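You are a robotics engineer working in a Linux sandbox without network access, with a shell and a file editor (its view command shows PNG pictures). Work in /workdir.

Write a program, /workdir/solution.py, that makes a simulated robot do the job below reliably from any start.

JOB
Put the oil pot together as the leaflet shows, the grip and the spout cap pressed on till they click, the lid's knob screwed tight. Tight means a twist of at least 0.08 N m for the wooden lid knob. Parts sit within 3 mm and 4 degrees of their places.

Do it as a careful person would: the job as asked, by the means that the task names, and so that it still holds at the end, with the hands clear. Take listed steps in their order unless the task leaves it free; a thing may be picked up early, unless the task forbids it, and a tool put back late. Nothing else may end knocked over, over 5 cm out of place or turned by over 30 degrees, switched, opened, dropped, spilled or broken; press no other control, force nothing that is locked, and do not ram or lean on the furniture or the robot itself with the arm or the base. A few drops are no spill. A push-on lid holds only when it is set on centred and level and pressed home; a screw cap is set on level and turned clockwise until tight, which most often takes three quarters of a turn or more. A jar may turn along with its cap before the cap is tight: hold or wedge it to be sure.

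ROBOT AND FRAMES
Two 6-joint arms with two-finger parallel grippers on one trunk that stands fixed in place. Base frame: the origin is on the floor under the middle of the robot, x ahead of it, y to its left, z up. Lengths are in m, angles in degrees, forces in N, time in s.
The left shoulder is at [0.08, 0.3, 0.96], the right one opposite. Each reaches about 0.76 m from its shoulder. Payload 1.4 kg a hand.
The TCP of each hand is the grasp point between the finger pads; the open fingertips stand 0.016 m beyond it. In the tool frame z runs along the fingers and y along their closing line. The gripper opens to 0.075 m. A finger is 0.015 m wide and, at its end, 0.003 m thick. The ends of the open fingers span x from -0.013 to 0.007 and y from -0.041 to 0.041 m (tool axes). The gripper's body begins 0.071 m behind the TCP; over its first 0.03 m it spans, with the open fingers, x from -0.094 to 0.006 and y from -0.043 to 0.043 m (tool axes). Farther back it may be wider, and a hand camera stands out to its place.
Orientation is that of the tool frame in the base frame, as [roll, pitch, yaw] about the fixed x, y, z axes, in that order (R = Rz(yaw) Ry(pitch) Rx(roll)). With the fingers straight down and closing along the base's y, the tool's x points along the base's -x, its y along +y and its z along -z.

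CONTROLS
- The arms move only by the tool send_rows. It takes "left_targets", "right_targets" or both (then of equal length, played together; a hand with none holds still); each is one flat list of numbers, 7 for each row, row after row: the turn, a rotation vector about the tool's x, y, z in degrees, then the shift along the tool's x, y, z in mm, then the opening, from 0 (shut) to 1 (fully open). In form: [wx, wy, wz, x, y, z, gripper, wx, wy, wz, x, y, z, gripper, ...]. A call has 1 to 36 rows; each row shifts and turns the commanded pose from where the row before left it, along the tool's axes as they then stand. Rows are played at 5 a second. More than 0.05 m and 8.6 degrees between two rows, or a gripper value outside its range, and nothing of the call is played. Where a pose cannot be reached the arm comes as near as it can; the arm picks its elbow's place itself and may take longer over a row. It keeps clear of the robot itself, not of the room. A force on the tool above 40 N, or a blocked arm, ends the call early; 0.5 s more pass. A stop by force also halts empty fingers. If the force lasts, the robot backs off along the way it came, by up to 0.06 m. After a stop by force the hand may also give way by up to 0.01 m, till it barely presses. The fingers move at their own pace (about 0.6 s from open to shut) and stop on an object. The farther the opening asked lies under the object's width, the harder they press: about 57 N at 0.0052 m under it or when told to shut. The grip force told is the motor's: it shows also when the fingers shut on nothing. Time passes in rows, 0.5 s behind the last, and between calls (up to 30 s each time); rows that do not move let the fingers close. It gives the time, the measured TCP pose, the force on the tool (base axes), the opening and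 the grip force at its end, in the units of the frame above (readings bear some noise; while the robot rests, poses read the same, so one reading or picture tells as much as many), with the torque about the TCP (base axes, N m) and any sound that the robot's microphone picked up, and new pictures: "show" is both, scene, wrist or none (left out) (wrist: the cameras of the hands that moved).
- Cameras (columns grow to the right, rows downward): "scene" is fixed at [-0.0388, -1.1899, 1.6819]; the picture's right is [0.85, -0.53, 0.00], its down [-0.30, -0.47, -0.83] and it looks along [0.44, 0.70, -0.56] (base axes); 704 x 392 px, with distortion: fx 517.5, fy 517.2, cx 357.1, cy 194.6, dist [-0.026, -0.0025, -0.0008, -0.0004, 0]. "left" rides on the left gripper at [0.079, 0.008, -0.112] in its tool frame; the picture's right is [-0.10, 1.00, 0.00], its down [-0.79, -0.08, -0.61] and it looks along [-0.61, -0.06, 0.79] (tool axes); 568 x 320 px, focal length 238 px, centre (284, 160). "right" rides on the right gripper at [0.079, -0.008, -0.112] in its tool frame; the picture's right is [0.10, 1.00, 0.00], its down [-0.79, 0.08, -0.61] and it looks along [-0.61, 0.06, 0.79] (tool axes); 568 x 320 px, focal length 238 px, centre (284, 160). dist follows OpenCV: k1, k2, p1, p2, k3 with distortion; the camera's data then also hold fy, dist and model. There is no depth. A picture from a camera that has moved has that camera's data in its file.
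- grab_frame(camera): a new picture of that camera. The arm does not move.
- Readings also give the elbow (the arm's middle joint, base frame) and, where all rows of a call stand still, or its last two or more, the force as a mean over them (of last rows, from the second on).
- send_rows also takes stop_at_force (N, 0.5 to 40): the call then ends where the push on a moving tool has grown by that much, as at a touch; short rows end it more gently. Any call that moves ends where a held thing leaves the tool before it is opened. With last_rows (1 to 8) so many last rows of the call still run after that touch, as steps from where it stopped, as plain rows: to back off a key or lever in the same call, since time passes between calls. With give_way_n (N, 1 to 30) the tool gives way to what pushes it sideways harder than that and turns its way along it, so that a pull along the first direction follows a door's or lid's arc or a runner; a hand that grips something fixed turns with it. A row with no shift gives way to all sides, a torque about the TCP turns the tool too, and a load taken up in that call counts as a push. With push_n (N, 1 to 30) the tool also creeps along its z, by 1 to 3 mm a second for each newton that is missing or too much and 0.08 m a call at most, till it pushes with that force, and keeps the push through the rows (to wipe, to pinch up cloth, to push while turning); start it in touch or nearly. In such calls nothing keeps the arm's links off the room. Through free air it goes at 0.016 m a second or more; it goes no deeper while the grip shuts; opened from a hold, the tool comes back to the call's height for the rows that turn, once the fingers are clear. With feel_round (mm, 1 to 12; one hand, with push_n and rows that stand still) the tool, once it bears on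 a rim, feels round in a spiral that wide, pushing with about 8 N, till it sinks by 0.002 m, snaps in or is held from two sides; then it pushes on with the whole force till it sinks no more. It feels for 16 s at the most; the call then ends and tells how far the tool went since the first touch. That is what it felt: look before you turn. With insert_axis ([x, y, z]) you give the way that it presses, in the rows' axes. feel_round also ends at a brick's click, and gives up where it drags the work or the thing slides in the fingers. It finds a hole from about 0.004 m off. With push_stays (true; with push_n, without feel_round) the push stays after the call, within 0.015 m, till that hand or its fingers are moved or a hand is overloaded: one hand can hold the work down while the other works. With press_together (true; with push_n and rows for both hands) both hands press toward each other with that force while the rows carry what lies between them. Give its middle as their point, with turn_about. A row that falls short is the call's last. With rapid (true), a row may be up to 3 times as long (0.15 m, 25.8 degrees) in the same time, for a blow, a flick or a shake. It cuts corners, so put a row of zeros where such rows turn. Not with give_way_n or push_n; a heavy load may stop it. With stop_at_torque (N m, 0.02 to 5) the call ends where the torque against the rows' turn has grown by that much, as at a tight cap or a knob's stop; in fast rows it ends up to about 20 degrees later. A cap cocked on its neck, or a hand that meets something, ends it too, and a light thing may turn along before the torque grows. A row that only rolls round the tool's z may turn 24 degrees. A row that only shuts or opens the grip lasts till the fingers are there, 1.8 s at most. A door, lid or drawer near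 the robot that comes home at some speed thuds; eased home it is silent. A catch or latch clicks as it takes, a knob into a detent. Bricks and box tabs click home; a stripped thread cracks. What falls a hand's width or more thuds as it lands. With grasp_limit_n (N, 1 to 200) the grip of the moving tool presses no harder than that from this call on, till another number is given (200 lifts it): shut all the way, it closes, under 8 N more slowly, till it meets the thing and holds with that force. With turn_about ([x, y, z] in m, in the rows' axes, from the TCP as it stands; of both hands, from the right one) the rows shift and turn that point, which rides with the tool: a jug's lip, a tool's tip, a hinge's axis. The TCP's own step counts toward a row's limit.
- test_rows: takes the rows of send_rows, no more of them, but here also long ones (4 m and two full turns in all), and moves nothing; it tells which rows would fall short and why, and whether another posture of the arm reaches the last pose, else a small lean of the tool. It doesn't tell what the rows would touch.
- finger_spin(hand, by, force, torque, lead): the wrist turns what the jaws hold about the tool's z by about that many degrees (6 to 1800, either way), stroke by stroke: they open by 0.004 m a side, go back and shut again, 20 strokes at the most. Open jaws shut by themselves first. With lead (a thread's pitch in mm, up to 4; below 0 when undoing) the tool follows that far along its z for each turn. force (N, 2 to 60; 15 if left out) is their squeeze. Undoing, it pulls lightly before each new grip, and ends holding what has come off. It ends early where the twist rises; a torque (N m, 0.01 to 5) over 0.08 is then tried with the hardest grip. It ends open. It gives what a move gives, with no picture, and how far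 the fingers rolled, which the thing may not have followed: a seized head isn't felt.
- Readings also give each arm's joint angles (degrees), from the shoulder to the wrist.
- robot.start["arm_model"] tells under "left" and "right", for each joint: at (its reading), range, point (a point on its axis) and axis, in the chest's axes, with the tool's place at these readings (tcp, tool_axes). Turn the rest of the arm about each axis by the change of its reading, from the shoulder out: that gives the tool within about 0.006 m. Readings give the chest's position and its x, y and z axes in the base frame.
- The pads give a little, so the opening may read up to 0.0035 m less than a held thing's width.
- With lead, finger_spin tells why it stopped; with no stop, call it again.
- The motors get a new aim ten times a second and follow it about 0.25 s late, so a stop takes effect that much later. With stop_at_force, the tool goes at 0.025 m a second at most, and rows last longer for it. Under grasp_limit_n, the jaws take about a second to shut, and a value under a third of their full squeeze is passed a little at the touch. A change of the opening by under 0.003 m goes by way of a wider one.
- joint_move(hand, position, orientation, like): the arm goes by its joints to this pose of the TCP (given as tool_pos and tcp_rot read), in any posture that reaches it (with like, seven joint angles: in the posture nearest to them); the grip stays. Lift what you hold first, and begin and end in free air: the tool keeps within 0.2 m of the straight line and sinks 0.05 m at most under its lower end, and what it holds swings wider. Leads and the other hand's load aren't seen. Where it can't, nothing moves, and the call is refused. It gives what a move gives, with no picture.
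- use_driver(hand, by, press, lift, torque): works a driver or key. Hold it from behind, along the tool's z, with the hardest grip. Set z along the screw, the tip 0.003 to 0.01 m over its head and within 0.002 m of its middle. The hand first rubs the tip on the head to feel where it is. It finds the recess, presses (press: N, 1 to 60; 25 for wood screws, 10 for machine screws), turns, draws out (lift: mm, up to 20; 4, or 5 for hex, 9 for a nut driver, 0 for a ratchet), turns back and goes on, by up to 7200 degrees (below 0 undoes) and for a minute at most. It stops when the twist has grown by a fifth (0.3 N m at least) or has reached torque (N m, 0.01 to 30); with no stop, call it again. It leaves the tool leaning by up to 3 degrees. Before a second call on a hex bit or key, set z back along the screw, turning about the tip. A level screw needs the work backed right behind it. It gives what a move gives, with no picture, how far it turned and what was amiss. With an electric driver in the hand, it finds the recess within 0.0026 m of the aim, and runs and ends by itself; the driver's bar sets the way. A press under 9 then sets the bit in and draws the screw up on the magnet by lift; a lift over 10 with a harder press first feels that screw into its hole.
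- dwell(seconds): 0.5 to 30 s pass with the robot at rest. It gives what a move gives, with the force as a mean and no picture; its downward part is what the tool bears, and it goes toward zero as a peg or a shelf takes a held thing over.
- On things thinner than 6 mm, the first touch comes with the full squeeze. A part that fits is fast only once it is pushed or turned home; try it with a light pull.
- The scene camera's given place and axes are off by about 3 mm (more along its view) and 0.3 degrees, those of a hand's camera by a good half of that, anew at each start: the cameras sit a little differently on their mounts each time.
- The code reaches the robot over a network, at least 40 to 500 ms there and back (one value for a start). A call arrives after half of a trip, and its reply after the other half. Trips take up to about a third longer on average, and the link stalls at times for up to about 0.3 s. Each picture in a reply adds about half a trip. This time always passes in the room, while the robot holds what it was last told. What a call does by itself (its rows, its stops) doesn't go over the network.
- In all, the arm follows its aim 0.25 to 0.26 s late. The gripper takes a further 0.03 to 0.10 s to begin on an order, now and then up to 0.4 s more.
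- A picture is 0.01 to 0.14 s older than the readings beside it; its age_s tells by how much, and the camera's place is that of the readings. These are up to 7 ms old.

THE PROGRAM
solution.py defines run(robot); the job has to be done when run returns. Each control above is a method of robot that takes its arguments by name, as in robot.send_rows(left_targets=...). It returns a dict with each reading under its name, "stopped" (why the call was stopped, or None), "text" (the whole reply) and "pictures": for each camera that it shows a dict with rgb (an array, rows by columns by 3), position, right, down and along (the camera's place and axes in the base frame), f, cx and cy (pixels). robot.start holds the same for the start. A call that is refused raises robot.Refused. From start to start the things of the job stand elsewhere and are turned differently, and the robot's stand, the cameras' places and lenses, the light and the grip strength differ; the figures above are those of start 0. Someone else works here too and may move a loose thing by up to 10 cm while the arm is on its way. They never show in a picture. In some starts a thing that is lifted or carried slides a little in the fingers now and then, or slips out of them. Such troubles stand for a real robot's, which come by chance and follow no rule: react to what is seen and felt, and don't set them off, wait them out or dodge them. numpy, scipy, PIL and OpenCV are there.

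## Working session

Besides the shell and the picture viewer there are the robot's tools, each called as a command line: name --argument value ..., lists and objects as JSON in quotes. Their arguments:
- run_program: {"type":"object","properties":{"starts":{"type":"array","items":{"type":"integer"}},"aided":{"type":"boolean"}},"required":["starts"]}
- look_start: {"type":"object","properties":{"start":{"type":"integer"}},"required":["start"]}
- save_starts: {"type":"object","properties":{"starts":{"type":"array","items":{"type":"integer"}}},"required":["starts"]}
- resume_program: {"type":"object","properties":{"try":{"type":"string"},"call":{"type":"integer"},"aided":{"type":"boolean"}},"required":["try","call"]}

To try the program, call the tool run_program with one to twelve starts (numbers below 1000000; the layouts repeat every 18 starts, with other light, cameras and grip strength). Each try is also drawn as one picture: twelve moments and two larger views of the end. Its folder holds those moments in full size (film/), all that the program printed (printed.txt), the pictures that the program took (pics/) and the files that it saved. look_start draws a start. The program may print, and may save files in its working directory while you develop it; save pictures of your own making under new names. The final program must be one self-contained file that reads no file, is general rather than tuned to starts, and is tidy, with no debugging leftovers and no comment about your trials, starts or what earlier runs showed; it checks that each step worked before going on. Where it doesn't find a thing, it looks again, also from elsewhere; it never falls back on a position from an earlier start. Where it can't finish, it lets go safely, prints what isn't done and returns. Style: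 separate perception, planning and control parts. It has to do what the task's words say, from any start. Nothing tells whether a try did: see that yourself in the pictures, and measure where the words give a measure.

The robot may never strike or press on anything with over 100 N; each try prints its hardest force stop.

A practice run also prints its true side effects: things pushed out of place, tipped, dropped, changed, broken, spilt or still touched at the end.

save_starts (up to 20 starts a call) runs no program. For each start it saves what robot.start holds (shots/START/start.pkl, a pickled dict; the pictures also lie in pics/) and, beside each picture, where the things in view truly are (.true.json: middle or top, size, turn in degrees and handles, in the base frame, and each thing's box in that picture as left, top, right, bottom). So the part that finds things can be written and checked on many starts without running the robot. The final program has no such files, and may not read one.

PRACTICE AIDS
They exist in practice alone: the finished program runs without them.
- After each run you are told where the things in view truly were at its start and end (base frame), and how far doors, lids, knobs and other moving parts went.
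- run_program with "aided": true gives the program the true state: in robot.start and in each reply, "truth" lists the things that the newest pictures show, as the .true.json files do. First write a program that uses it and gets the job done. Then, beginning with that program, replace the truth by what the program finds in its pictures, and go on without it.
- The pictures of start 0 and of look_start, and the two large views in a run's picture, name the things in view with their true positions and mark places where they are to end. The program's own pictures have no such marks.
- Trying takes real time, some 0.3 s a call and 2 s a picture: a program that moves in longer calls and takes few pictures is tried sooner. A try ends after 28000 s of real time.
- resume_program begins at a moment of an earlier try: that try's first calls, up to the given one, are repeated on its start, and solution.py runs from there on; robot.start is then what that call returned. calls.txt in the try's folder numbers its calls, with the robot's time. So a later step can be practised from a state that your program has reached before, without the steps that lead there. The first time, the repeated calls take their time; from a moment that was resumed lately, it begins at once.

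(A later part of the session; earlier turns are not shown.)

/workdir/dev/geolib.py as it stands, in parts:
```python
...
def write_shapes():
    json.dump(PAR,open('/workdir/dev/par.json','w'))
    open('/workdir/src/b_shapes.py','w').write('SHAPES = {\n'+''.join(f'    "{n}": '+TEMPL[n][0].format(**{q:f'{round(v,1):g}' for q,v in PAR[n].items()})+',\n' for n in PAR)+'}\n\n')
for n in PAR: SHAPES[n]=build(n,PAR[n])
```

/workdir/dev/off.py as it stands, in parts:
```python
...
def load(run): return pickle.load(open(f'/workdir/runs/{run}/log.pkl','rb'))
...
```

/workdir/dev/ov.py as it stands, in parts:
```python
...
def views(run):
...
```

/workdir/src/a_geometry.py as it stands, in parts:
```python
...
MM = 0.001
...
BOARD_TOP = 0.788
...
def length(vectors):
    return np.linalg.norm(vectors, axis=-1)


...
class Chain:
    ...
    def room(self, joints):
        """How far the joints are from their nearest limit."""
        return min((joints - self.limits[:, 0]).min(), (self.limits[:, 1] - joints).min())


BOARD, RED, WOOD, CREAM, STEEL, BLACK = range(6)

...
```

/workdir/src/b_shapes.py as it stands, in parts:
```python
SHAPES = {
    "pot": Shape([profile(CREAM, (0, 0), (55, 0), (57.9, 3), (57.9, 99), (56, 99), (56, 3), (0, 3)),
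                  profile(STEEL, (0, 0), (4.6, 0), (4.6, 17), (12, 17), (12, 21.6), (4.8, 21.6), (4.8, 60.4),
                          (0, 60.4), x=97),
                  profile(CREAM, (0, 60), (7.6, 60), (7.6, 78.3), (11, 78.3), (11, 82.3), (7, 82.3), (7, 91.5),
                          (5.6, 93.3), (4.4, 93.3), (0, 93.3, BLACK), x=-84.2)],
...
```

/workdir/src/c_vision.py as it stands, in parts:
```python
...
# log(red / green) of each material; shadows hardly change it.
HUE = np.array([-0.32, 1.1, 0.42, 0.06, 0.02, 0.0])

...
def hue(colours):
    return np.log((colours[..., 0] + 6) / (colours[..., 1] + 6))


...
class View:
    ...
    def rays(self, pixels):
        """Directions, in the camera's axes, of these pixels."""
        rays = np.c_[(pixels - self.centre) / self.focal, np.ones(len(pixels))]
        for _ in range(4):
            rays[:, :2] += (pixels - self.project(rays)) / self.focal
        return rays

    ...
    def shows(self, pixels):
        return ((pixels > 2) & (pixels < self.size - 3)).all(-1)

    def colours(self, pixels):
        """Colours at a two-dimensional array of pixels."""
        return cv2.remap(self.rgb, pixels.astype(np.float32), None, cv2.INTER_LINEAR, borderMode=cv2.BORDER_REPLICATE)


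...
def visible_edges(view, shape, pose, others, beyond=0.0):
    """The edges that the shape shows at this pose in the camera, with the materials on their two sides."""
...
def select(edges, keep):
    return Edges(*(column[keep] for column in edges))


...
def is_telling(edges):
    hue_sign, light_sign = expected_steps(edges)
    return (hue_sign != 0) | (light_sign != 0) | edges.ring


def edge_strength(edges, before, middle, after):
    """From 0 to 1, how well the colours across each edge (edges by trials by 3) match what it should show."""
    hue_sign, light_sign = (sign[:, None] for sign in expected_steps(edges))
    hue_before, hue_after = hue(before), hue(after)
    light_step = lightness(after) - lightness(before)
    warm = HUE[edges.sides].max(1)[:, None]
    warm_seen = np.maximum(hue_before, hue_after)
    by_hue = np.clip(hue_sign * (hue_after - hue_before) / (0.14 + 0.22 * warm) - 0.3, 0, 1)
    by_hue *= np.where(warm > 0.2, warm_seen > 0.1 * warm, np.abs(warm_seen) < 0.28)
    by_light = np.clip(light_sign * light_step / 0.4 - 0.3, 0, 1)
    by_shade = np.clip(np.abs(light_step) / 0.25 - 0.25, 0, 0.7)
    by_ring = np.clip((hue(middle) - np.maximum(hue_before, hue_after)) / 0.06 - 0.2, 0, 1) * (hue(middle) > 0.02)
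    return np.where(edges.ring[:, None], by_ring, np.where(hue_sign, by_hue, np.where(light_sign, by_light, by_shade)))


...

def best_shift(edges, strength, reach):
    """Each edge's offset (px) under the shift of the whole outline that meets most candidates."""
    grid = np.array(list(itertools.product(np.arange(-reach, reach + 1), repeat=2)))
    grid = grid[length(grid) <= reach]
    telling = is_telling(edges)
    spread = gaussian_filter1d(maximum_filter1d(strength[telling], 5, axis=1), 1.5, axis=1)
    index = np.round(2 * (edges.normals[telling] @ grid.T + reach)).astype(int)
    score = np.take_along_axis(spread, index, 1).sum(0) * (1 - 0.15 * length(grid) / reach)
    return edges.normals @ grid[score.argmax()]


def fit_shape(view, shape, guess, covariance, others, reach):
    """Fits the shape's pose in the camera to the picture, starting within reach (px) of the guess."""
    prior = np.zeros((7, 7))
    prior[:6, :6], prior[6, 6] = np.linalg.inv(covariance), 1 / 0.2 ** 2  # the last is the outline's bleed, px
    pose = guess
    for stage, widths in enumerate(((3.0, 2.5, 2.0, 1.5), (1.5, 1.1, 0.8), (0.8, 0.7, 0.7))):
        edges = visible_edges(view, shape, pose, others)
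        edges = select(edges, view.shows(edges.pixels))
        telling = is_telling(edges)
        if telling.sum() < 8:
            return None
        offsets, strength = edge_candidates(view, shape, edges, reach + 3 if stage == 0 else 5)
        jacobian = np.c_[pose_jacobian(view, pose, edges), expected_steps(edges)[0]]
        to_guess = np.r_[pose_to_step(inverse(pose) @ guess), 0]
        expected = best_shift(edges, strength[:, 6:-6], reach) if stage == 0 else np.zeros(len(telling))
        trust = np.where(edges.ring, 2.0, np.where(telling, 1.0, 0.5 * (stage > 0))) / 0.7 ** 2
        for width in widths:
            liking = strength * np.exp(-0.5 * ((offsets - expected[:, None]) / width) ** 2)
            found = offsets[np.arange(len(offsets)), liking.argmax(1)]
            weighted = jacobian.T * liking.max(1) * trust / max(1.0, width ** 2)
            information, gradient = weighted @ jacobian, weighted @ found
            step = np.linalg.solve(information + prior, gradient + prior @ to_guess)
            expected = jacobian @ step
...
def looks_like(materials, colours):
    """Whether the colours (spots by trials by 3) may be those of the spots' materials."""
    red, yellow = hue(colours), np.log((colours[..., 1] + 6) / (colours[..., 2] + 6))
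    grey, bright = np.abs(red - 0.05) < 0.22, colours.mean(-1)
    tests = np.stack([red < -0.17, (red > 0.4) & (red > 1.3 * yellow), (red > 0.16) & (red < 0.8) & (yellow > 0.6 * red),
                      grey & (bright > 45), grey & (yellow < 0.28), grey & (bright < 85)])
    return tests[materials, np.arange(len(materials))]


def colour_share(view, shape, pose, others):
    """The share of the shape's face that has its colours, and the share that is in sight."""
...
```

```bash
cd /workdir && cat $(ls -d runs/* | tail -1)/trace.txt | grep -v 'fingers\|look\|settle' | cut -c1-220
```

```text
[277 542s 19r]   sink 2.9 -0.3,0.5,8.2 L3 F4 | -0.6,1.0,3.8 L2 F0 | 1.2,0.0,3.1 L4 F5 | 0.9,0.3,3.0 L6 F3 | 0.9,0.2,2.6 L7 F2 | 0.6,1.1,2.9 L10 F0
[278 542s 21r] sunk REL 0 lid [493  17 924] y-148 str [478  17 900] y-88 cup [491  17 871] y-112 pot [491  10 838] y-88 0.935
[279 547s 34r]   travel left [285.5 382.1 999.2] q [-18.  -3. 103.  73.  91.  -2.] err [-2.3  2.   2.7  0.1  0.3  0.5]
[280 548s 38r] closed 0.4,1.5,2.5 r0.6,-0.7,-0.1 L10 F3 M-0.01 REL 0 lid [493  17 924] y-148 str [478  17 900] y-88 cup [491  17 871] y-112 pot [491  10 838] y-88 0.935
[280 548s 38r]    knob in hand [ 7.9 -0.6 24. ] off [0.8 1.4 1.6] lid err[-1.9  2.9 -0.3] tilt 0.3/0 str err[-1.4  1.7  1.2] tilt 1.4/0 yaw -0.0
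[283 557s 67r] turned True -49: 1.0,1.3,-2.3 r0.4,0.2,0.0 L37 F5 M0.00 REL -49 lid [494  18 924] y-148 str [479  18 900] y-88 cup [491  17 871] y-112 pot [491  10 838] y-88 0.935
[285 560s 76r] relaxed 1.5,1.0,-0.3 r0.3,-0.1,-0.2 L4 F-1 M-0.04 REL -50 lid [494  18 924] y-148 str [479  18 900] y-88 cup [491  17 871] y-112 pot [491  10 838] y-88 0.935
[290 570s 94r] closed 0.3,0.3,2.8 r0.1,0.1,0.1 L3 F1 M-0.02 REL -49 lid [489  18 925] y-149 str [478  18 900] y-88 cup [491  17 871] y-112 pot [491  10 838] y-88 0.935
[290 570s 94r]    knob in hand [ 6.3 -0.3 23.7] off [-0.5  1.3  2. ] lid err[ 0.6  1.7 -1.1] tilt 0.4/0 str err[-0.3  0.6  1.2] tilt 1.4/0 yaw -0.0
[293 580s 127r] turned True -49: 1.7,2.8,-2.8 r0.2,0.2,0.0 L35 F2 M0.01 REL -145 lid [492  20 924] y-152 str [478  18 900] y-89 cup [491  17 871] y-112 pot [492  10 838] y-88 0.935
[295 582s 133r] relaxed 1.1,4.0,-0.1 r0.1,-0.2,-0.2 L5 F6 M0.00 REL -145 lid [492  20 924] y-152 str [478  18 900] y-89 cup [491  17 871] y-112 pot [492  10 838] y-88 0.935
[302 594s 150r] closed 0.8,-0.2,4.6 r0.6,-0.7,-0.2 L1 F-0 M-0.01 REL -145 lid [490  20 924] y-152 str [477  19 900] y-89 cup [491  17 871] y-112 pot [492  10 838] y-88 0.935
[302 594s 150r]    knob in hand [ 5.9 -0.2 26.4] off [0.8 3.  1.8] lid err[ 0.9  1.3 -0.2] tilt 0.6/0 str err[ 1.6 -0.1  1.2] tilt 1.4/0 yaw 0.9
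[305 604s 183r] turned True -50: -0.9,3.1,-3.2 r0.7,1.0,-0.0 L35 F3 M0.05 REL -246 lid [492  21 924] y-152 str [478  19 900] y-89 cup [491  18 871] y-112 pot [492  10 838] y-88 0.934
[307 606s 193r] relaxed 0.1,3.0,-0.3 r0.8,0.6,-0.3 L5 F6 M0.02 REL -246 lid [492  21 925] y-152 str [478  19 900] y-89 cup [491  18 871] y-112 pot [492  10 838] y-88 0.934
[313 617s 210r] closed 0.0,0.5,-1.3 r-0.3,0.3,0.3 L-0 F1 M0.02 REL -246 lid [489  20 925] y-154 str [477  19 900] y-89 cup [491  18 871] y-112 pot [492  10 838] y-88 0.935
[313 617s 210r]    knob in hand [ 2.5  0.3 21.4] off [-1.5  2.8  2.1] lid err[-0.5  1.  -0.6] tilt 0.3/0 str err[ 0.3 -0.7  1.3] tilt 1.4/0 yaw 1.0
[316 627s 244r] turned True -49: 0.8,3.0,-3.5 r0.0,0.2,0.0 L35 F4 M0.05 REL -343 lid [491  21 924] y-155 str [478  19 900] y-90 cup [491  18 871] y-112 pot [492  11 838] y-89 0.934
[318 629s 252r] relaxed 1.1,3.7,-1.8 r-0.2,-0.0,-0.0 L4 F-1 M-0.04 REL -343 lid [491  21 924] y-155 str [478  20 900] y-90 cup [491  18 871] y-112 pot [492  11 838] y-89 0.934
[323 639s 269r] closed 0.7,2.2,3.7 r0.0,-0.2,0.3 L4 F-0 M-0.01 REL -343 lid [490  20 925] y-156 str [477  20 900] y-90 cup [491  18 871] y-112 pot [492  11 838] y-89 0.934
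[323 639s 269r]    knob in hand [ 6.8  0.6 25.2] off [-0.6  3.3  1.8] lid err[-0.5  1.6 -0.7] tilt 0.4/0 str err[ 0.6 -1.3  1.3] tilt 1.4/0 yaw 1.9
[326 649s 301r] turned True -49: -0.3,4.5,-3.6 r0.3,0.7,0.0 L35 F2 M0.13 REL -441 lid [491  22 924] y-157 str [478  20 900] y-91 cup [491  18 871] y-112 pot [492  11 838] y-89 0.934
[328 651s 310r] relaxed 0.1,4.2,-0.8 r-0.1,0.7,-0.1 L5 F0 M0.00 REL -441 lid [491  22 925] y-157 str [478  20 900] y-91 cup [491  18 871] y-112 pot [492  11 838] y-89 0.934
[333 662s 329r] closed -0.2,0.5,-1.2 r-0.1,0.3,0.2 L-1 F0 M0.00 REL -440 lid [489  20 924] y-159 str [477  20 900] y-91 cup [491  18 871] y-112 pot [492  11 838] y-89 0.934
[333 662s 329r]    knob in hand [ 2.9  0.5 22. ] off [-1.5  3.   1.5] lid err[-0.4  1.3  0.4] tilt 0.5/0 str err[ 0.6 -1.3  1.3] tilt 1.4/0 yaw 2.9
[336 670s 364r] turned True -49: 1.3,3.5,-3.1 r0.1,0.0,-0.0 L35 F4 M0.04 REL -537 lid [491  22 924] y-161 str [478  21 900] y-92 cup [491  19 871] y-112 pot [492  11 838] y-89 0.934
[338 673s 371r] relaxed 1.3,4.0,-0.2 r-0.0,0.1,-0.3 L5 F6 M-0.09 REL -538 lid [490  22 925] y-160 str [477  21 900] y-92 cup [491  19 871] y-112 pot [492  11 838] y-89 0.934
[343 683s 385r] closed 0.6,0.2,3.2 r0.1,0.1,0.0 L3 F1 M0.02 REL -538 lid [489  21 925] y-160 str [477  21 900] y-92 cup [491  19 871] y-112 pot [492  11 838] y-89 0.934
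[343 683s 385r]    knob in hand [ 5.9  0.3 25.9] off [-0.7  2.9  1.1] lid err[ 0.5  0.9 -0.6] tilt 0.5/0 str err[ 1.  -2.4  1.3] tilt 1.4/0 yaw 2.9
[346 693s 415r] turned True -49: -0.9,4.0,-2.9 r0.5,0.7,-0.0 L36 F9 M0.09 REL -636 lid [491  22 924] y-161 str [478  21 900] y-92 cup [492  19 871] y-112 pot [492  11 838] y-89 0.933
[348 695s 421r] relaxed -0.2,4.4,-1.3 r0.2,0.8,-0.1 L4 F0 M-0.02 REL -636 lid [491  22 925] y-161 str [478  21 900] y-92 cup [492  19 871] y-112 pot [492  11 838] y-89 0.933
[353 705s 433r] closed -0.3,0.5,0.8 r-0.1,0.1,-0.0 L1 F1 M-0.06 REL -637 lid [489  22 925] y-161 str [477  21 900] y-92 cup [491  19 871] y-112 pot [492  11 838] y-89 0.933
[353 705s 433r]    knob in hand [ 4.2  0.5 24.3] off [-1.   3.1  0.9] lid err[ 0.2  0.5 -0.6] tilt 0.5/0 str err[ 0.9 -1.9  1.3] tilt 1.4/0 yaw 2.7
[356 715s 462r] turned True -49: -1.0,4.7,-3.0 r0.4,0.8,-0.0 L35 F4 M0.06 REL -734 lid [491  22 924] y-162 str [478  21 900] y-93 cup [492  19 871] y-112 pot [493  11 838] y-89 0.933
[358 717s 468r] relaxed -1.1,5.3,-0.8 r0.3,0.6,-0.2 L5 F-0 M0.01 REL -735 lid [491  22 925] y-162 str [478  21 900] y-93 cup [492  19 871] y-112 pot [493  11 838] y-89 0.933
[365 729s 483r] closed 1.3,-0.3,5.4 r0.6,-0.3,0.0 L-0 F0 M0.01 REL -735 lid [490  22 925] y-162 str [478  21 900] y-93 cup [492  19 871] y-112 pot [493  11 838] y-89 0.933
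[365 729s 483r]    knob in hand [ 7.   0.4 28.2] off [0.6 2.8 0.5] lid err[ 0.8  0.5 -0.9] tilt 0.5/0 str err[ 0.9 -1.6  1.3] tilt 1.4/0 yaw 4.0
[368 740s 518r] turned True -49: -1.0,4.9,-3.2 r0.6,0.7,0.0 L35 F5 M0.01 REL -833 lid [492  23 924] y-163 str [478  22 900] y-93 cup [492  19 871] y-112 pot [493  11 838] y-89 0.933
[370 742s 525r] relaxed -2.0,5.2,-1.3 r0.5,0.9,-0.0 L4 F0 M-0.04 REL -833 lid [491  22 925] y-163 str [478  21 900] y-93 cup [492  19 871] y-112 pot [493  11 838] y-89 0.933
[375 752s 537r] closed -0.0,0.2,1.3 r0.3,0.2,0.3 L1 F0 M0.02 REL -832 lid [489  21 925] y-164 str [477  21 900] y-93 cup [492  19 871] y-112 pot [493  11 838] y-89 0.933
[375 752s 537r]    knob in hand [ 5.3  0.5 25.1] off [-1.5  2.2  0.4] lid err[-0.3  1.  -0.7] tilt 0.3/0 str err[ 0.4 -1.8  1.3] tilt 1.4/0 yaw 4.2
[378 762s 564r] turned True -49: 0.5,6.0,-3.5 r0.1,0.6,0.0 L35 F1 M0.12 REL -929 lid [492  23 924] y-166 str [478  22 900] y-94 cup [492  19 871] y-112 pot [493  11 838] y-89 0.932
[380 764s 570r] relaxed 1.1,6.1,-1.1 r0.1,0.5,-0.1 L5 F-0 M-0.01 REL -930 lid [492  23 925] y-166 str [478  22 900] y-94 cup [492  19 871] y-112 pot [493  11 838] y-89 0.933
[387 777s 583r] closed 0.4,-1.0,0.5 r-0.1,-0.1,0.0 L-3 F1 M-0.03 REL -931 lid [489  22 925] y-166 str [477  22 900] y-93 cup [492  19 871] y-112 pot [493  11 838] y-89 0.933
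[387 777s 583r]    knob in hand [ 3.6  0.8 24.7] off [-1.   2.5  0.7] lid err[ 0.1  0.5 -0.4] tilt 0.4/0 str err[ 1.  -2.5  1.3] tilt 1.4/0 yaw 4.2
[390 786s 612r] turned True -49: -0.2,6.3,-2.9 r0.5,0.4,-0.0 L35 F11 M0.05 REL -1028 lid [492  23 924] y-168 str [478  23 900] y-94 cup [492  19 871] y-112 pot [493  11 838] y-89 0.932
[392 788s 619r] relaxed 0.2,6.3,-1.0 r0.2,0.2,-0.1 L4 F0 M0.01 REL -1029 lid [492  23 924] y-167 str [478  23 900] y-94 cup [492  19 871] y-112 pot [493  11 838] y-89 0.932
[399 801s 633r] closed -0.4,-1.0,0.8 r0.0,0.5,-0.0 L-3 F-0 M-0.01 REL -1029 lid [489  21 926] y-169 str [477  22 900] y-95 cup [492  20 871] y-112 pot [493  11 838] y-89 0.933
[399 801s 633r]    knob in hand [ 3.7  0.9 24.4] off [-2.3  1.7  1.1] lid err[-1.2  0.8 -0.7] tilt 0.2/0 str err[ 0.5 -2.6  1.3] tilt 1.4/0 yaw 6.2
[401 803s 649r]   TEXT {'stop_at_torque': 0.05} stopped in row 8 (right hand): the torque grew by the amount asked; the commanded pose is now the measured one stopped in row 8 (right hand): the torque grew by the amount 
[402 808s 650r] turned False 16: 3.0,3.9,-0.8 r0.2,-0.7,0.0 L0 F-1 M0.02 REL -1062 lid [493  23 925] y-171 str [479  23 900] y-95 cup [492  20 871] y-112 pot [493  11 838] y-89 0.933
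[402 808s 650r] CHECKPOINT snug
[403 809s 653r] closed REL -1062 lid [493  23 925] y-171 str [479  23 900] y-95 cup [492  20 871] y-112 pot [493  11 838] y-89 0.932
[405 812s 662r] step 0 -0.5,-0.0,-4.0 r-0.2,0.4,-0.4 L56 F10 M0.01 REL -1061 lid [493  23 924] y-172 str [480  23 900] y-95 cup [492  20 871] y-112 pot [493  11 838] y-89 0.932
[407 814s 668r] step -3 -0.5,0.2,-3.9 r0.1,0.2,0.5 L57 F14 M0.12 REL -1063 lid [493  23 924] y-172 str [480  23 900] y-95 cup [492  20 871] y-112 pot [493  11 838] y-89 0.932
[409 816s 675r] step -6 -0.7,0.8,-4.3 r0.1,0.3,1.1 L56 F8 M0.24 REL -1066 lid [493  24 924] y-172 str [480  23 901] y-95 cup [493  20 871] y-112 pot [494  12 838] y-89 0.932
[411 817s 681r] step -9 -0.6,0.7,-4.3 r0.1,0.2,1.1 L56 F9 M0.20 REL -1069 lid [493  24 924] y-172 str [480  23 900] y-95 cup [493  20 871] y-112 pot [494  12 838] y-89 0.932
[413 819s 687r] step -12 -0.7,1.2,-4.3 r-0.0,0.2,0.9 L57 F11 M0.21 REL -1072 lid [493  24 924] y-172 str [480  23 900] y-95 cup [493  20 871] y-112 pot [494  12 838] y-89 0.932
[415 821s 694r] step -15 -0.5,1.1,-3.9 r0.2,-0.0,0.9 L57 F14 M0.18 REL -1075 lid [494  24 924] y-172 str [480  23 900] y-95 cup [493  20 871] y-112 pot [494  12 838] y-89 0.932
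[417 822s 701r] step -18 0.7,0.3,-4.2 r0.3,0.1,1.2 L57 F14 M0.23 REL -1077 lid [494  24 924] y-172 str [480  23 900] y-95 cup [493  20 871] y-112 pot [494  12 838] y-89 0.932
[419 824s 708r] step -21 -0.8,1.6,-4.7 r0.0,0.2,1.7 L56 F9 M0.28 REL -1080 lid [494  24 924] y-172 str [480  23 900] y-95 cup [493  20 871] y-112 pot [494  12 838] y-89 0.932
[421 826s 714r] step -24 -0.3,1.4,-4.7 r0.0,0.0,1.6 L56 F10 M0.24 REL -1080 lid [494  24 924] y-175 str [480  23 900] y-95 cup [493  20 871] y-112 pot [494  12 838] y-89 0.932
[423 828s 721r] step -27 -0.2,1.6,-4.5 r0.1,-0.1,1.8 L56 F10 M0.28 REL -1081 lid [494  24 924] y-177 str [480  24 900] y-95 cup [493  20 871] y-112 pot [494  12 838] y-89 0.932
[425 830s 727r] step -30 0.0,1.7,-4.7 r0.1,0.1,1.8 L56 F9 M0.26 REL -1081 lid [495  24 924] y180 str [481  24 900] y-96 cup [493  21 871] y-113 pot [494  12 838] y-89 0.932
[427 831s 734r] step -33 0.1,1.9,-4.6 r-0.1,0.1,1.6 L56 F8 M0.27 REL -1080 lid [495  24 924] y176 str [481  24 900] y-96 cup [493  21 871] y-113 pot [494  12 838] y-89 0.932
[429 833s 743r] step -36 -0.0,2.7,-4.2 r-0.0,0.2,1.8 L56 F14 M0.39 REL -1081 lid [494  24 924] y174 str [481  24 900] y-96 cup [494  21 871] y-113 pot [494  12 838] y-90 0.932
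[431 835s 751r] step -39 0.3,2.5,-4.8 r0.1,-0.2,2.0 L55 F11 M0.26 REL -1080 lid [495  24 924] y171 str [481  24 900] y-96 cup [494  21 871] y-113 pot [494  12 838] y-90 0.932
[434 839s 764r] open REL -1081 lid [495  24 924] y171 str [481  24 900] y-97 cup [494  21 871] y-113 pot [494  12 838] y-90 0.932
[436 841s 766r] up REL -1081 lid [495  24 924] y171 str [481  24 900] y-97 cup [494  21 871] y-113 pot [494  12 838] y-90 0.932
```

```bash
cd /workdir && export OMP_NUM_THREADS=1 && python dev/ov.py 009_start1 37:strainer 38:strainer 39:strainer 40:strainer 41:strainer 40:strainer:raw
```

```text
(no output)
```

View /workdir/pics/ov.png

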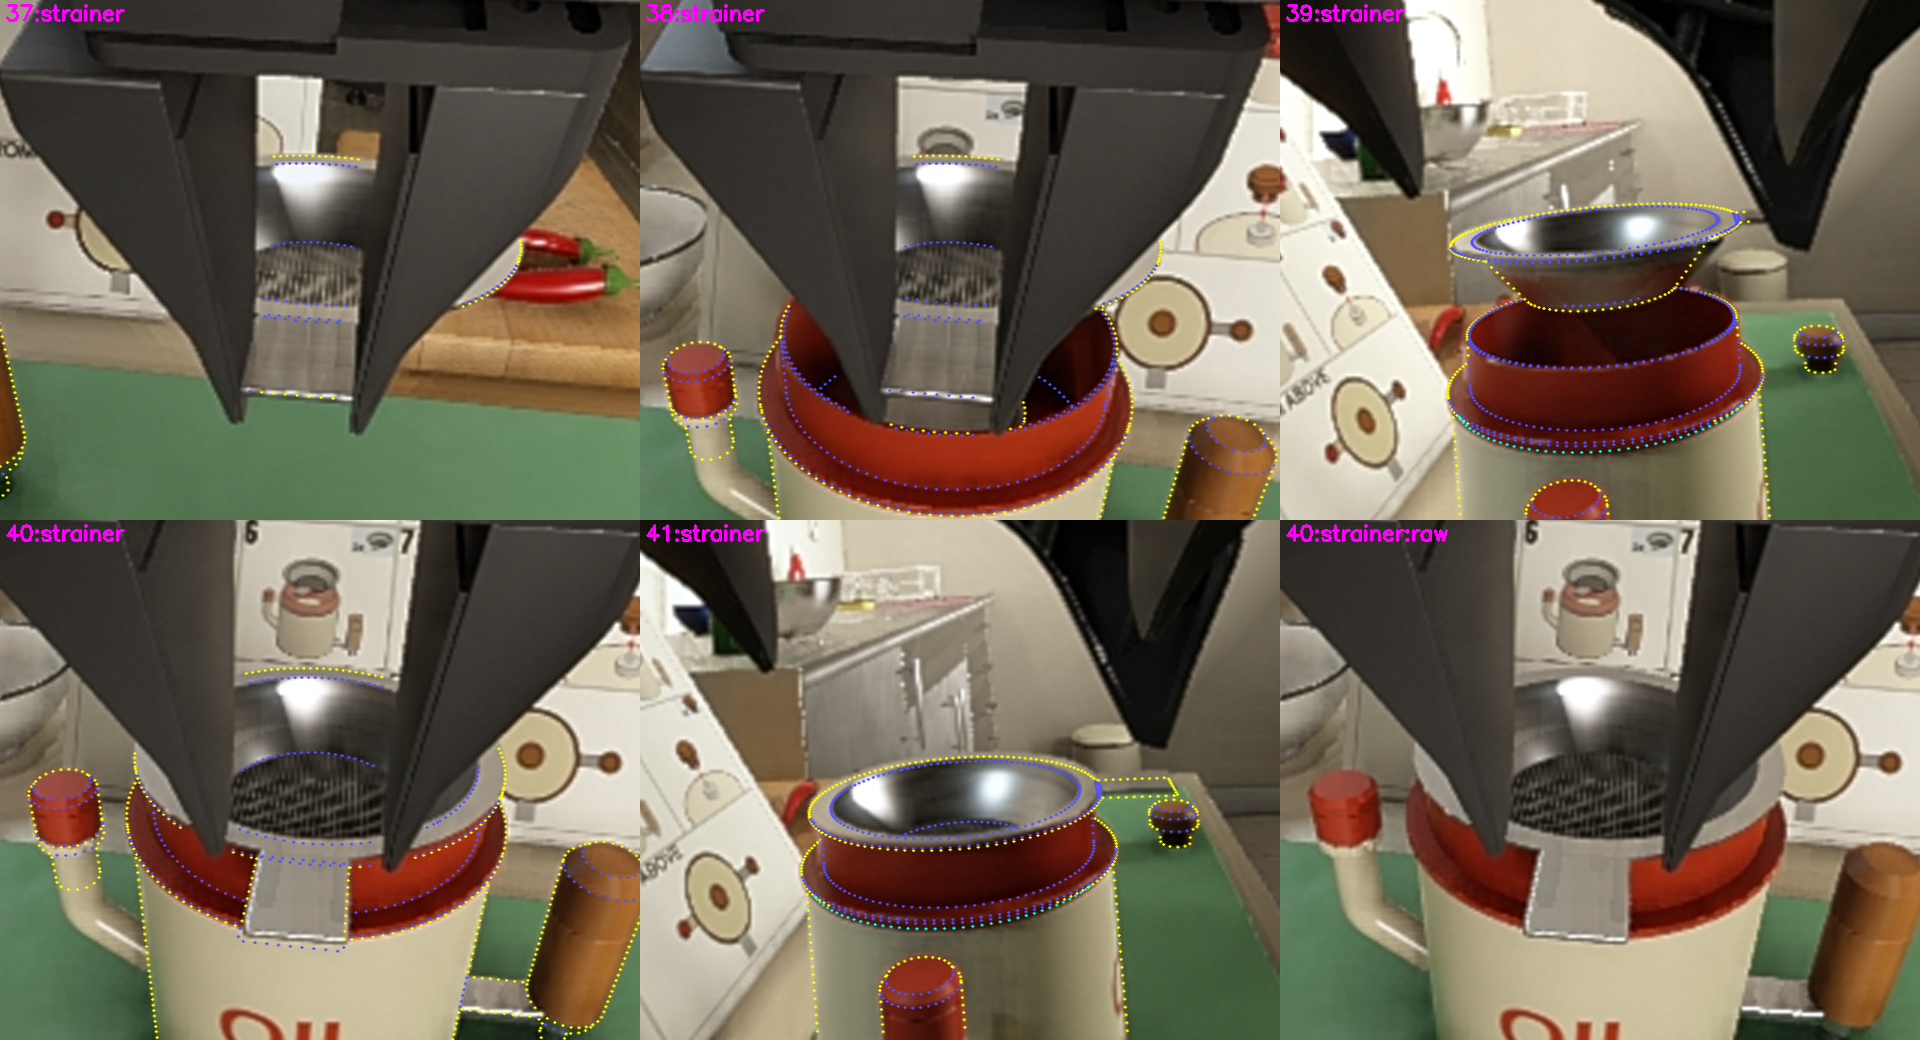

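```bash
cd /workdir && export OMP_NUM_THREADS=1 && grep -n "lid" runs/009_start11/trace.txt | cut -c1-220 | tail -22; python dev/ov.py 009_start11 $(grep "look.*lid" runs/009_start11/trace.txt | awk '{print $5}' | tail -3 | while read i; do echo $i:lid $i:lid:raw; done)
```

```text
27:[17 45s 46r]   search 1 lid False [(0.48, [464.0, 390.0]), (0.47, [466.0, 392.0])] 
29:[17 45s 50r]   search 2 lid True [(0.68, [460.0, 389.0]), (0.67, [464.0, 389.0])] err[-2.2 -2.4 -0.6] tilt 1.1/0
30:[17 45s 50r] look 3 left lid+.67/76/1.0/1.0/2 pot+.86/93/1.0/.5/1 cup+.77/109/1.0/1.0/2 cart?.29/4/.0/.0/-1 grip+.95/58/.9/1.0/1 cap+.87/26/1.0/1.0/2
36:[17 45s 52r]   search 0 lid False [(0.48, [458.0, 394.0]), (0.46, [458.0, 394.0])] err[-3.4 -0.5 -0.4] tilt 1.2/0
37:[17 45s 52r] look 0 scene pot+.88/77/.8/1.0/1 cup+.87/46/.9/1.0/0 cart+.88/49/1.0/1.0/1 stra+.68/30/1.0/1.0/0 grip+1.00/27/.9/1.0/0 knob+.87/13/1.0/1.0/0 cap?.85/11/1.0/1.0/-1 lid-.48/22/1.0/1.0/-1
47:[17 45s 55r] lid err[-3.4 -0.5 -0.4] tilt 1.2/0
51:[19 63s 71r]   search 7 lid False [(0.46, [461.0, 394.0]), (0.45, [459.0, 381.0])] err[-3.  -0.3 -0.5] tilt 1.2/0
52:[19 63s 71r] look 7 right pot+.72/210/1.0/.8/2 cup+.94/80/1.0/.9/7 grip+.94/89/.8/1.0/1 lid-.45/32/1.0/.9/-1
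54:[21 67s 76r]   search 8 lid False [(0.49, [463.0, 407.0]), (0.46, [463.0, 404.0])] err[-2.8 -0.3 -0.5] tilt 1.2/0
55:[21 67s 76r] look 8 right pot+.73/204/.9/.9/2 cup+.98/83/1.0/.9/1 grip+.96/109/.9/1.0/1 lid-.45/26/1.0/.7/-1
66:[29 78s 89r]   search 9 lid False [(0.46, [462.0, 382.0]), (0.46, [463.0, 404.0])] err[-2.9 -0.2 -0.5] tilt 1.2/0
67:[29 78s 89r] look 9 right pot+.63/213/.9/.9/2 cup+1.00/17/1.0/.2/0 grip+.96/75/1.0/1.0/1 lid-.46/36/1.0/1.0/-1
264:[167 277s 372r] look 31 right pot?.64/9/.0/.0/-1 cup+.82/70/.9/.4/2 cart+.67/145/1.0/1.0/1 cap-.77/27/.5/.9/-1 lid+.63/33/1.0/.3/2
293:[192 305s 411r] look 33 right pot+.90/19/.0/.0/0 cup+.82/124/.9/.5/5 cart+.83/70/1.0/.5/2 cap-.55/16/.5/.8/-1 lid+.59/30/.9/.3/1
360:[235 364s 496r] CHECKPOINT lid
365:[238 377s 513r] look 42 left lid-.29/28/1.0/.5/-1
366:[238 377s 513r] SETBACK the lid is not where it was
375:<run_path>.Setback: the lid is not where it was
```

View /workdir/pics/ov.png

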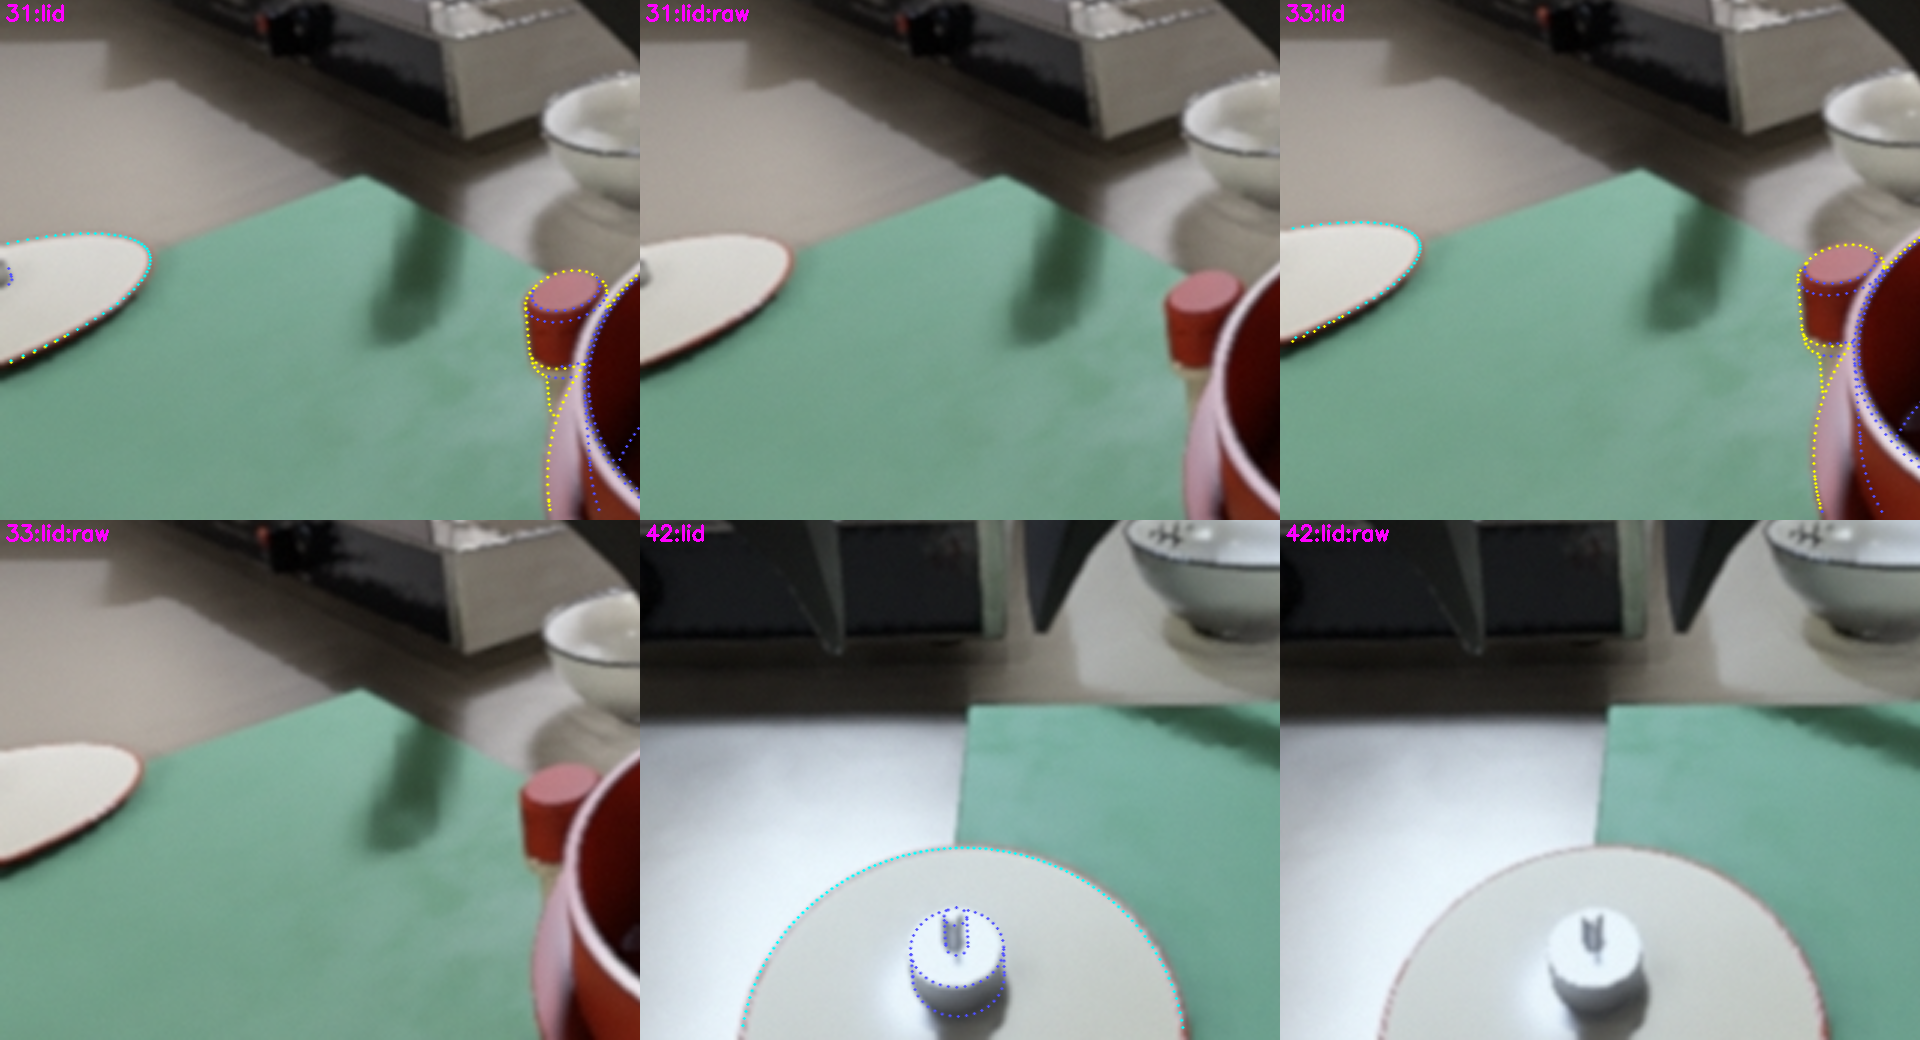

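```bash
cd /workdir && export OMP_NUM_THREADS=1 && cat > dev/t6.py <<'EOF'
__name__='x'
exec(open('/workdir/dev/ov.py').read())
V=views('009_start11')
for i in (42,8):
  v,P,arms=V[i]
  e=visible_edges(v,SHAPES['lid'],P['lid'],[arms]); e=select(e,e.ring&v.shows(e.pixels))
  for k in range(0,len(e.points),9):
    c=v.colours((e.pixels[k]+np.arange(-4,5)[:,None]*e.normals[k])[None])[0]
    print(e.pixels[k].round(),(hue(c)*100).round().astype(int),c[:,1].round().astype(int),round(e.scale[k]*0.002,1))
EOF
python dev/t6.py
```

```text
[272.  63.] [-29 -25 -16  -6  -1  -1  -3  -4  -4] [173 171 167 170 190 210 218 218 217] 2.2
[290.  62.] [-5 -5 -3 -2 -1 -2 -3 -4 -4] [237 238 236 222 201 206 217 218 219] 2.2
[307.  57.] [-5 -5 -4 -2 -1  0 -2 -3 -4] [245 246 243 233 211 200 212 218 218] 2.2
[323.  47.] [-5 -5 -5 -3 -1 -1 -2 -4 -4] [246 246 246 240 222 209 213 219 219] 2.2
[336.  34.] [-4 -4 -3 -2 -1 -1 -1 -3 -4] [244 244 243 236 219 205 208 215 216] 2.3
[346.  16.] [-4 -4 -2  0  2  2 -1 -3 -3] [244 243 236 215 191 190 203 210 212] 2.5
[204.  11.] [-32 -22  -5   8   9   5   1  -2  -3] [144 137 124 130 159 184 196 199 199] 2.7
[212.  30.] [-29 -19  -6   3   3   0  -2  -3  -3] [151 144 145 160 183 197 203 204 204] 2.4
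[225.  45.] [-29 -19  -6   2   2  -1  -3  -4  -4] [161 156 157 172 195 207 210 210 211] 2.3
[241.  56.] [-27 -19  -8  -1   0  -2  -4  -4  -4] [169 163 159 170 197 214 216 215 214] 2.2
[258.  62.] [-28 -23 -13  -3   0  -1  -3  -4  -4] [173 169 163 164 184 209 218 217 217] 2.2
[395. 195.] [4 4 4 3 3 2 2 3 3] [174 172 170 178 195 199 183 164 147] 1.0
[414. 189.] [5 6 6 6 5 3 2 1 2] [164 161 163 179 203 217 218 215 214] 1.2
[420. 181.] [ 7  8 11 16 15 10  6  3  2] [148 144 136 131 151 186 204 207 208] 1.3
[405. 174.] [-33 -28 -12  10  13   8   5   3   3] [ 78  55  43  46  86 151 193 205 206] 1.2
[379. 175.] [-30 -31 -27 -10   7   7   4   2   1] [127  89  58  46  65 134 196 217 217] 1.2
```

```bash
cd /workdir && export OMP_NUM_THREADS=1 && cat > dev/t6.py <<'EOF'
__name__='x'
exec(open('/workdir/dev/ov.py').read())
import collections
R=collections.defaultdict(list)
for run in sys.argv[1:]:
  V=views(run); board=pickle.load(open(sorted(glob.glob(f'/workdir/runs/{run}/ck_*.pkl'))[0],'rb'))['scene']['board']
  for i,(v,P,arms) in V.items():
    if v.camera=='scene': continue
    for n,T in P.items():
        if T[2,3]<0.04 or length(T[:3,3])>0.55: continue
        oth=[arms]+[(SHAPES[k],P[k]) for k in P if k!=n]+([(Backdrop(board),arms[1])] if 'Backdrop' in globals() else [])
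        f=fit_shape(v,SHAPES[n],T,np.diag(spread(3,3,2,2)**2),oth,5)
        if f is None: continue
        col,ins=colour_share(v,SHAPES[n],f.pose,oth)
        if f.sought>=18 and ins>0.35: R[n].append((round(float(f.share),2),round(float(col),2),f'{run[4:]}:{i}'))
for n,r in R.items():
    s=np.array([a[0] for a in r]); c=np.array([a[1] for a in r])
    print(n,len(r),'share',np.percentile(s,[5,25,50]),'low',(s<=0.5).sum(),'col',np.percentile(c,[5,25,50]),(c<=0.6).sum(),sorted(r)[:4],sorted(r,key=lambda a:a[1])[:2])
EOF
python dev/t6.py 009_start1 009_start4 009_start11
python - <<'EOF'
p='src/a_geometry.py'; s=open(p).read()
s=s.replace("BOARD, RED, WOOD, CREAM, STEEL, BLACK = range(6)","BOARD, RED, WOOD, CREAM, STEEL, BLACK, ROOM = range(7)")
open(p,'w').write(s)
p='src/b_shapes.py'; s=open(p).read()
s=s.rstrip('\n')+'''


class Backdrop:
    """What shows behind all else: the board, given by its lowest and highest x and y, and the room."""

    DEPTH = 100.0

    def __init__(self, board):
        self.low, self.high = board[0] + 6 * MM, board[1] - 6 * MM

    def cast(self, origin, rays):
        spots = origin[:2] + rays[:, :2] * (BOARD_TOP - origin[2]) / np.minimum(rays[:, 2:], -1e-9)
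        on_board = ((spots > self.low) & (spots < self.high)).all(1)
        return np.full(len(rays), self.DEPTH), np.where(on_board, BOARD, ROOM)


'''
open(p,'w').write(s)
p='src/c_vision.py'; s=open(p).read()
s=s.replace("HUE = np.array([-0.32, 1.1, 0.42, 0.06, 0.02, 0.0])","HUE = np.array([-0.32, 1.1, 0.42, 0.06, 0.02, 0.0, 0.08])")
s=s.replace('''    by_ring = np.clip((hue(middle) - np.maximum(hue_before, hue_after)) / 0.06 - 0.2, 0, 1) * (hue(middle) > 0.02)
''','''    redder = (hue(middle) - warm_seen) * (0.5 + middle[..., 1] / 150)  # glare makes the ring pale
    by_ring = np.clip(redder / 0.06 - 0.2, 0, 1) * (hue(middle) > -0.06)
''')
s=s.replace('''    tests = np.stack([red < -0.17, (red > 0.4) & (red > 1.3 * yellow), (red > 0.16) & (red < 0.8) & (yellow > 0.6 * red),
                      grey & (bright > 45), grey & (yellow < 0.28), grey & (bright < 85)])''','''    pink = (red > 0.13) & (yellow < 0.3 * red) & (bright > 100)
    tests = np.stack([red < -0.17, (red > 0.4) & (red > 1.3 * yellow) | pink,
                      (red > 0.16) & (red < 0.8) & (yellow > 0.6 * red),
                      grey & (bright > 45), grey & (yellow < 0.28), grey & (bright < 85)])''')
s=s.replace('''def fit_shape(view, shape, guess, covariance, others, reach):
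    """Fits the shape's pose in the camera to the picture, starting within reach (px) of the guess."""''','''def fit_shape(view, shape, guess, covariance, others, reach, sure=False):
    """Fits the shape's pose in the camera to the picture, starting within reach (px) of the guess.

    Where the part is sure to be there, mere changes of shade will do if it shows few edges of colour.
    """''')
s=s.replace('''        telling = is_telling(edges)
        if telling.sum() < 8:
            return None
        offsets''','''        telling = is_telling(edges)
        telling |= sure and telling.sum() < 0.2 * len(telling)
        if telling.sum() < 8:
            return None
        offsets''')
s=s.replace('''def best_shift(edges, strength, reach):''','''def best_shift(edges, telling, strength, reach):''').replace('''    telling = is_telling(edges)
    spread = gaussian_filter1d(maximum_filter1d(strength[telling], 5, axis=1), 1.5, axis=1)''','''    blurred = gaussian_filter1d(maximum_filter1d(strength[telling], 5, axis=1), 1.5, axis=1)''').replace("np.take_along_axis(spread, index, 1)","np.take_along_axis(blurred, index, 1)").replace("best_shift(edges, strength[:, 6:-6], reach)","best_shift(edges, telling, strength[:, 6:-6], reach)")
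open(p,'w').write(s)
EOF
echo; python dev/t6.py 009_start1 009_start4 009_start11
```

```text
cup 88 share [0.71 0.82 0.89] low 1 col [0.92 0.97 1.  ] 2 [(0.47, 0.43, 'start11:36'), (0.6, 0.46, 'start1:36'), (0.6, 1.0, 'start1:41'), (0.67, 1.0, 'start4:19')] [(0.47, 0.43, 'start11:36'), (0.6, 0.46, 'start1:36')]
grip 60 share [0.71 0.9  0.94] low 0 col [0.86 0.96 1.  ] 0 [(0.6, 1.0, 'start11:11'), (0.66, 0.94, 'start11:14'), (0.71, 0.93, 'start1:32'), (0.71, 0.96, 'start11:15')] [(0.98, 0.79, 'start11:6'), (0.96, 0.83, 'start11:7')]
cap 64 share [0.78 0.95 0.97] low 0 col [0.78 0.97 1.  ] 2 [(0.64, 0.48, 'start11:33'), (0.68, 1.0, 'start11:6'), (0.72, 0.53, 'start11:31'), (0.78, 0.72, 'start11:38')] [(0.64, 0.48, 'start11:33'), (0.72, 0.53, 'start11:31')]
lid 25 share [0.31 0.4  0.54] low 11 col [0.8  0.97 1.  ] 1 [(0.28, 0.8, 'start1:49'), (0.3, 1.0, 'start11:42'), (0.33, 0.82, 'start1:51'), (0.34, 0.57, 'start1:50')] [(0.34, 0.57, 'start1:50'), (0.28, 0.8, 'start1:49')]
pot 74 share [0.45 0.58 0.71] low 11 col [0.79 0.89 0.94] 0 [(0.32, 0.86, 'start11:15'), (0.39, 0.77, 'start4:27'), (0.42, 0.95, 'start11:36'), (0.44, 0.96, 'start11:30')] [(0.75, 0.68, 'start4:25'), (0.86, 0.73, 'start1:18')]
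strainer 49 share [0.19 0.5  0.62] low 13 col [0.79 0.93 1.  ] 0 [(0.1, 0.64, 'start11:15'), (0.16, 0.72, 'start1:39'), (0.17, 1.0, 'start11:37'), (0.21, 0.96, 'start11:39')] [(0.1, 0.64, 'start11:15'), (0.3, 0.71, 'start1:15')]
knob 28 share [0.27 0.55 0.91] low 7 col [0.85 0.94 0.97] 0 [(0.21, 0.94, 'start11:29'), (0.26, 0.91, 'start11:28'), (0.28, 0.91, 'start11:30'), (0.34, 0.83, 'start11:36')] [(0.58, 0.81, 'start1:52'), (0.34, 0.83, 'start11:36')]
cartridge 29 share [0.61 0.67 0.78] low 0 col [0.84 0.96 1.  ] 0 [(0.59, 0.86, 'start11:13'), (0.61, 1.0, 'start11:11'), (0.62, 0.89, 'start1:30'), (0.64, 0.92, 'start4:30')] [(0.66, 0.8, 'start4:33'), (0.78, 0.83, 'start1:33')]

cup 88 share [0.71 0.82 0.89] low 1 col [0.94 0.97 1.  ] 2 [(0.47, 0.43, 'start11:36'), (0.6, 0.46, 'start1:36'), (0.6, 1.0, 'start1:41'), (0.67, 1.0, 'start4:19')] [(0.47, 0.43, 'start11:36'), (0.6, 0.46, 'start1:36')]
grip 60 share [0.71 0.9  0.95] low 0 col [0.86 0.96 1.  ] 0 [(0.6, 1.0, 'start11:11'), (0.66, 0.94, 'start11:14'), (0.71, 0.93, 'start1:32'), (0.71, 0.96, 'start11:15')] [(0.98, 0.79, 'start11:6'), (0.96, 0.83, 'start11:7')]
cap 64 share [0.78 0.95 0.99] low 0 col [0.94 1.   1.  ] 0 [(0.64, 1.0, 'start11:33'), (0.68, 1.0, 'start11:6'), (0.72, 0.85, 'start11:31'), (0.78, 0.97, 'start11:38')] [(0.72, 0.85, 'start11:31'), (1.0, 0.94, 'start1:32')]
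lid 25 share [0.47 0.55 0.63] low 3 col [0.8  0.97 1.  ] 1 [(0.38, 0.86, 'start1:49'), (0.47, 1.0, 'start1:53'), (0.48, 1.0, 'start4:14'), (0.52, 1.0, 'start11:8')] [(0.88, 0.57, 'start1:50'), (0.53, 0.79, 'start1:51')]
pot 74 share [0.54 0.67 0.81] low 2 col [0.79 0.89 0.94] 0 [(0.47, 0.86, 'start11:15'), (0.5, 0.69, 'start4:27'), (0.52, 1.0, 'start11:37'), (0.54, 0.95, 'start11:36')] [(0.82, 0.68, 'start4:25'), (0.5, 0.69, 'start4:27')]
strainer 47 share [0.67 0.74 0.84] low 1 col [0.89 0.94 1.  ] 0 [(0.46, 0.73, 'start1:15'), (0.61, 0.96, 'start11:29'), (0.67, 0.96, 'start11:4'), (0.67, 0.96, 'start1:4')] [(0.84, 0.72, 'start1:39'), (0.46, 0.73, 'start1:15')]
knob 28 share [0.27 0.55 0.91] low 7 col [0.85 0.94 0.97] 0 [(0.21, 0.94, 'start11:29'), (0.26, 0.91, 'start11:28'), (0.28, 0.91, 'start11:30'), (0.34, 0.83, 'start11:36')] [(0.58, 0.81, 'start1:52'), (0.34, 0.83, 'start11:36')]
cartridge 29 share [0.78 0.89 0.92] low 0 col [0.84 0.96 1.  ] 0 [(0.66, 0.8, 'start4:33'), (0.78, 0.83, 'start1:33'), (0.78, 0.86, 'start11:13'), (0.79, 1.0, 'start11:11')] [(0.66, 0.8, 'start4:33'), (0.78, 0.83, 'start1:33')]
```

```bash
cd /workdir && export OMP_NUM_THREADS=1 && python dev/ov.py 009_start11 29:knob 28:knob:raw 36:knob 36:cup 15:pot 8:lid && cp pics/ov.png pics/ov1.png && python dev/ov.py 009_start1 49:lid 53:lid 52:knob 49:lid:raw 53:lid:raw 52:knob:raw
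```

```text
(no output)
```

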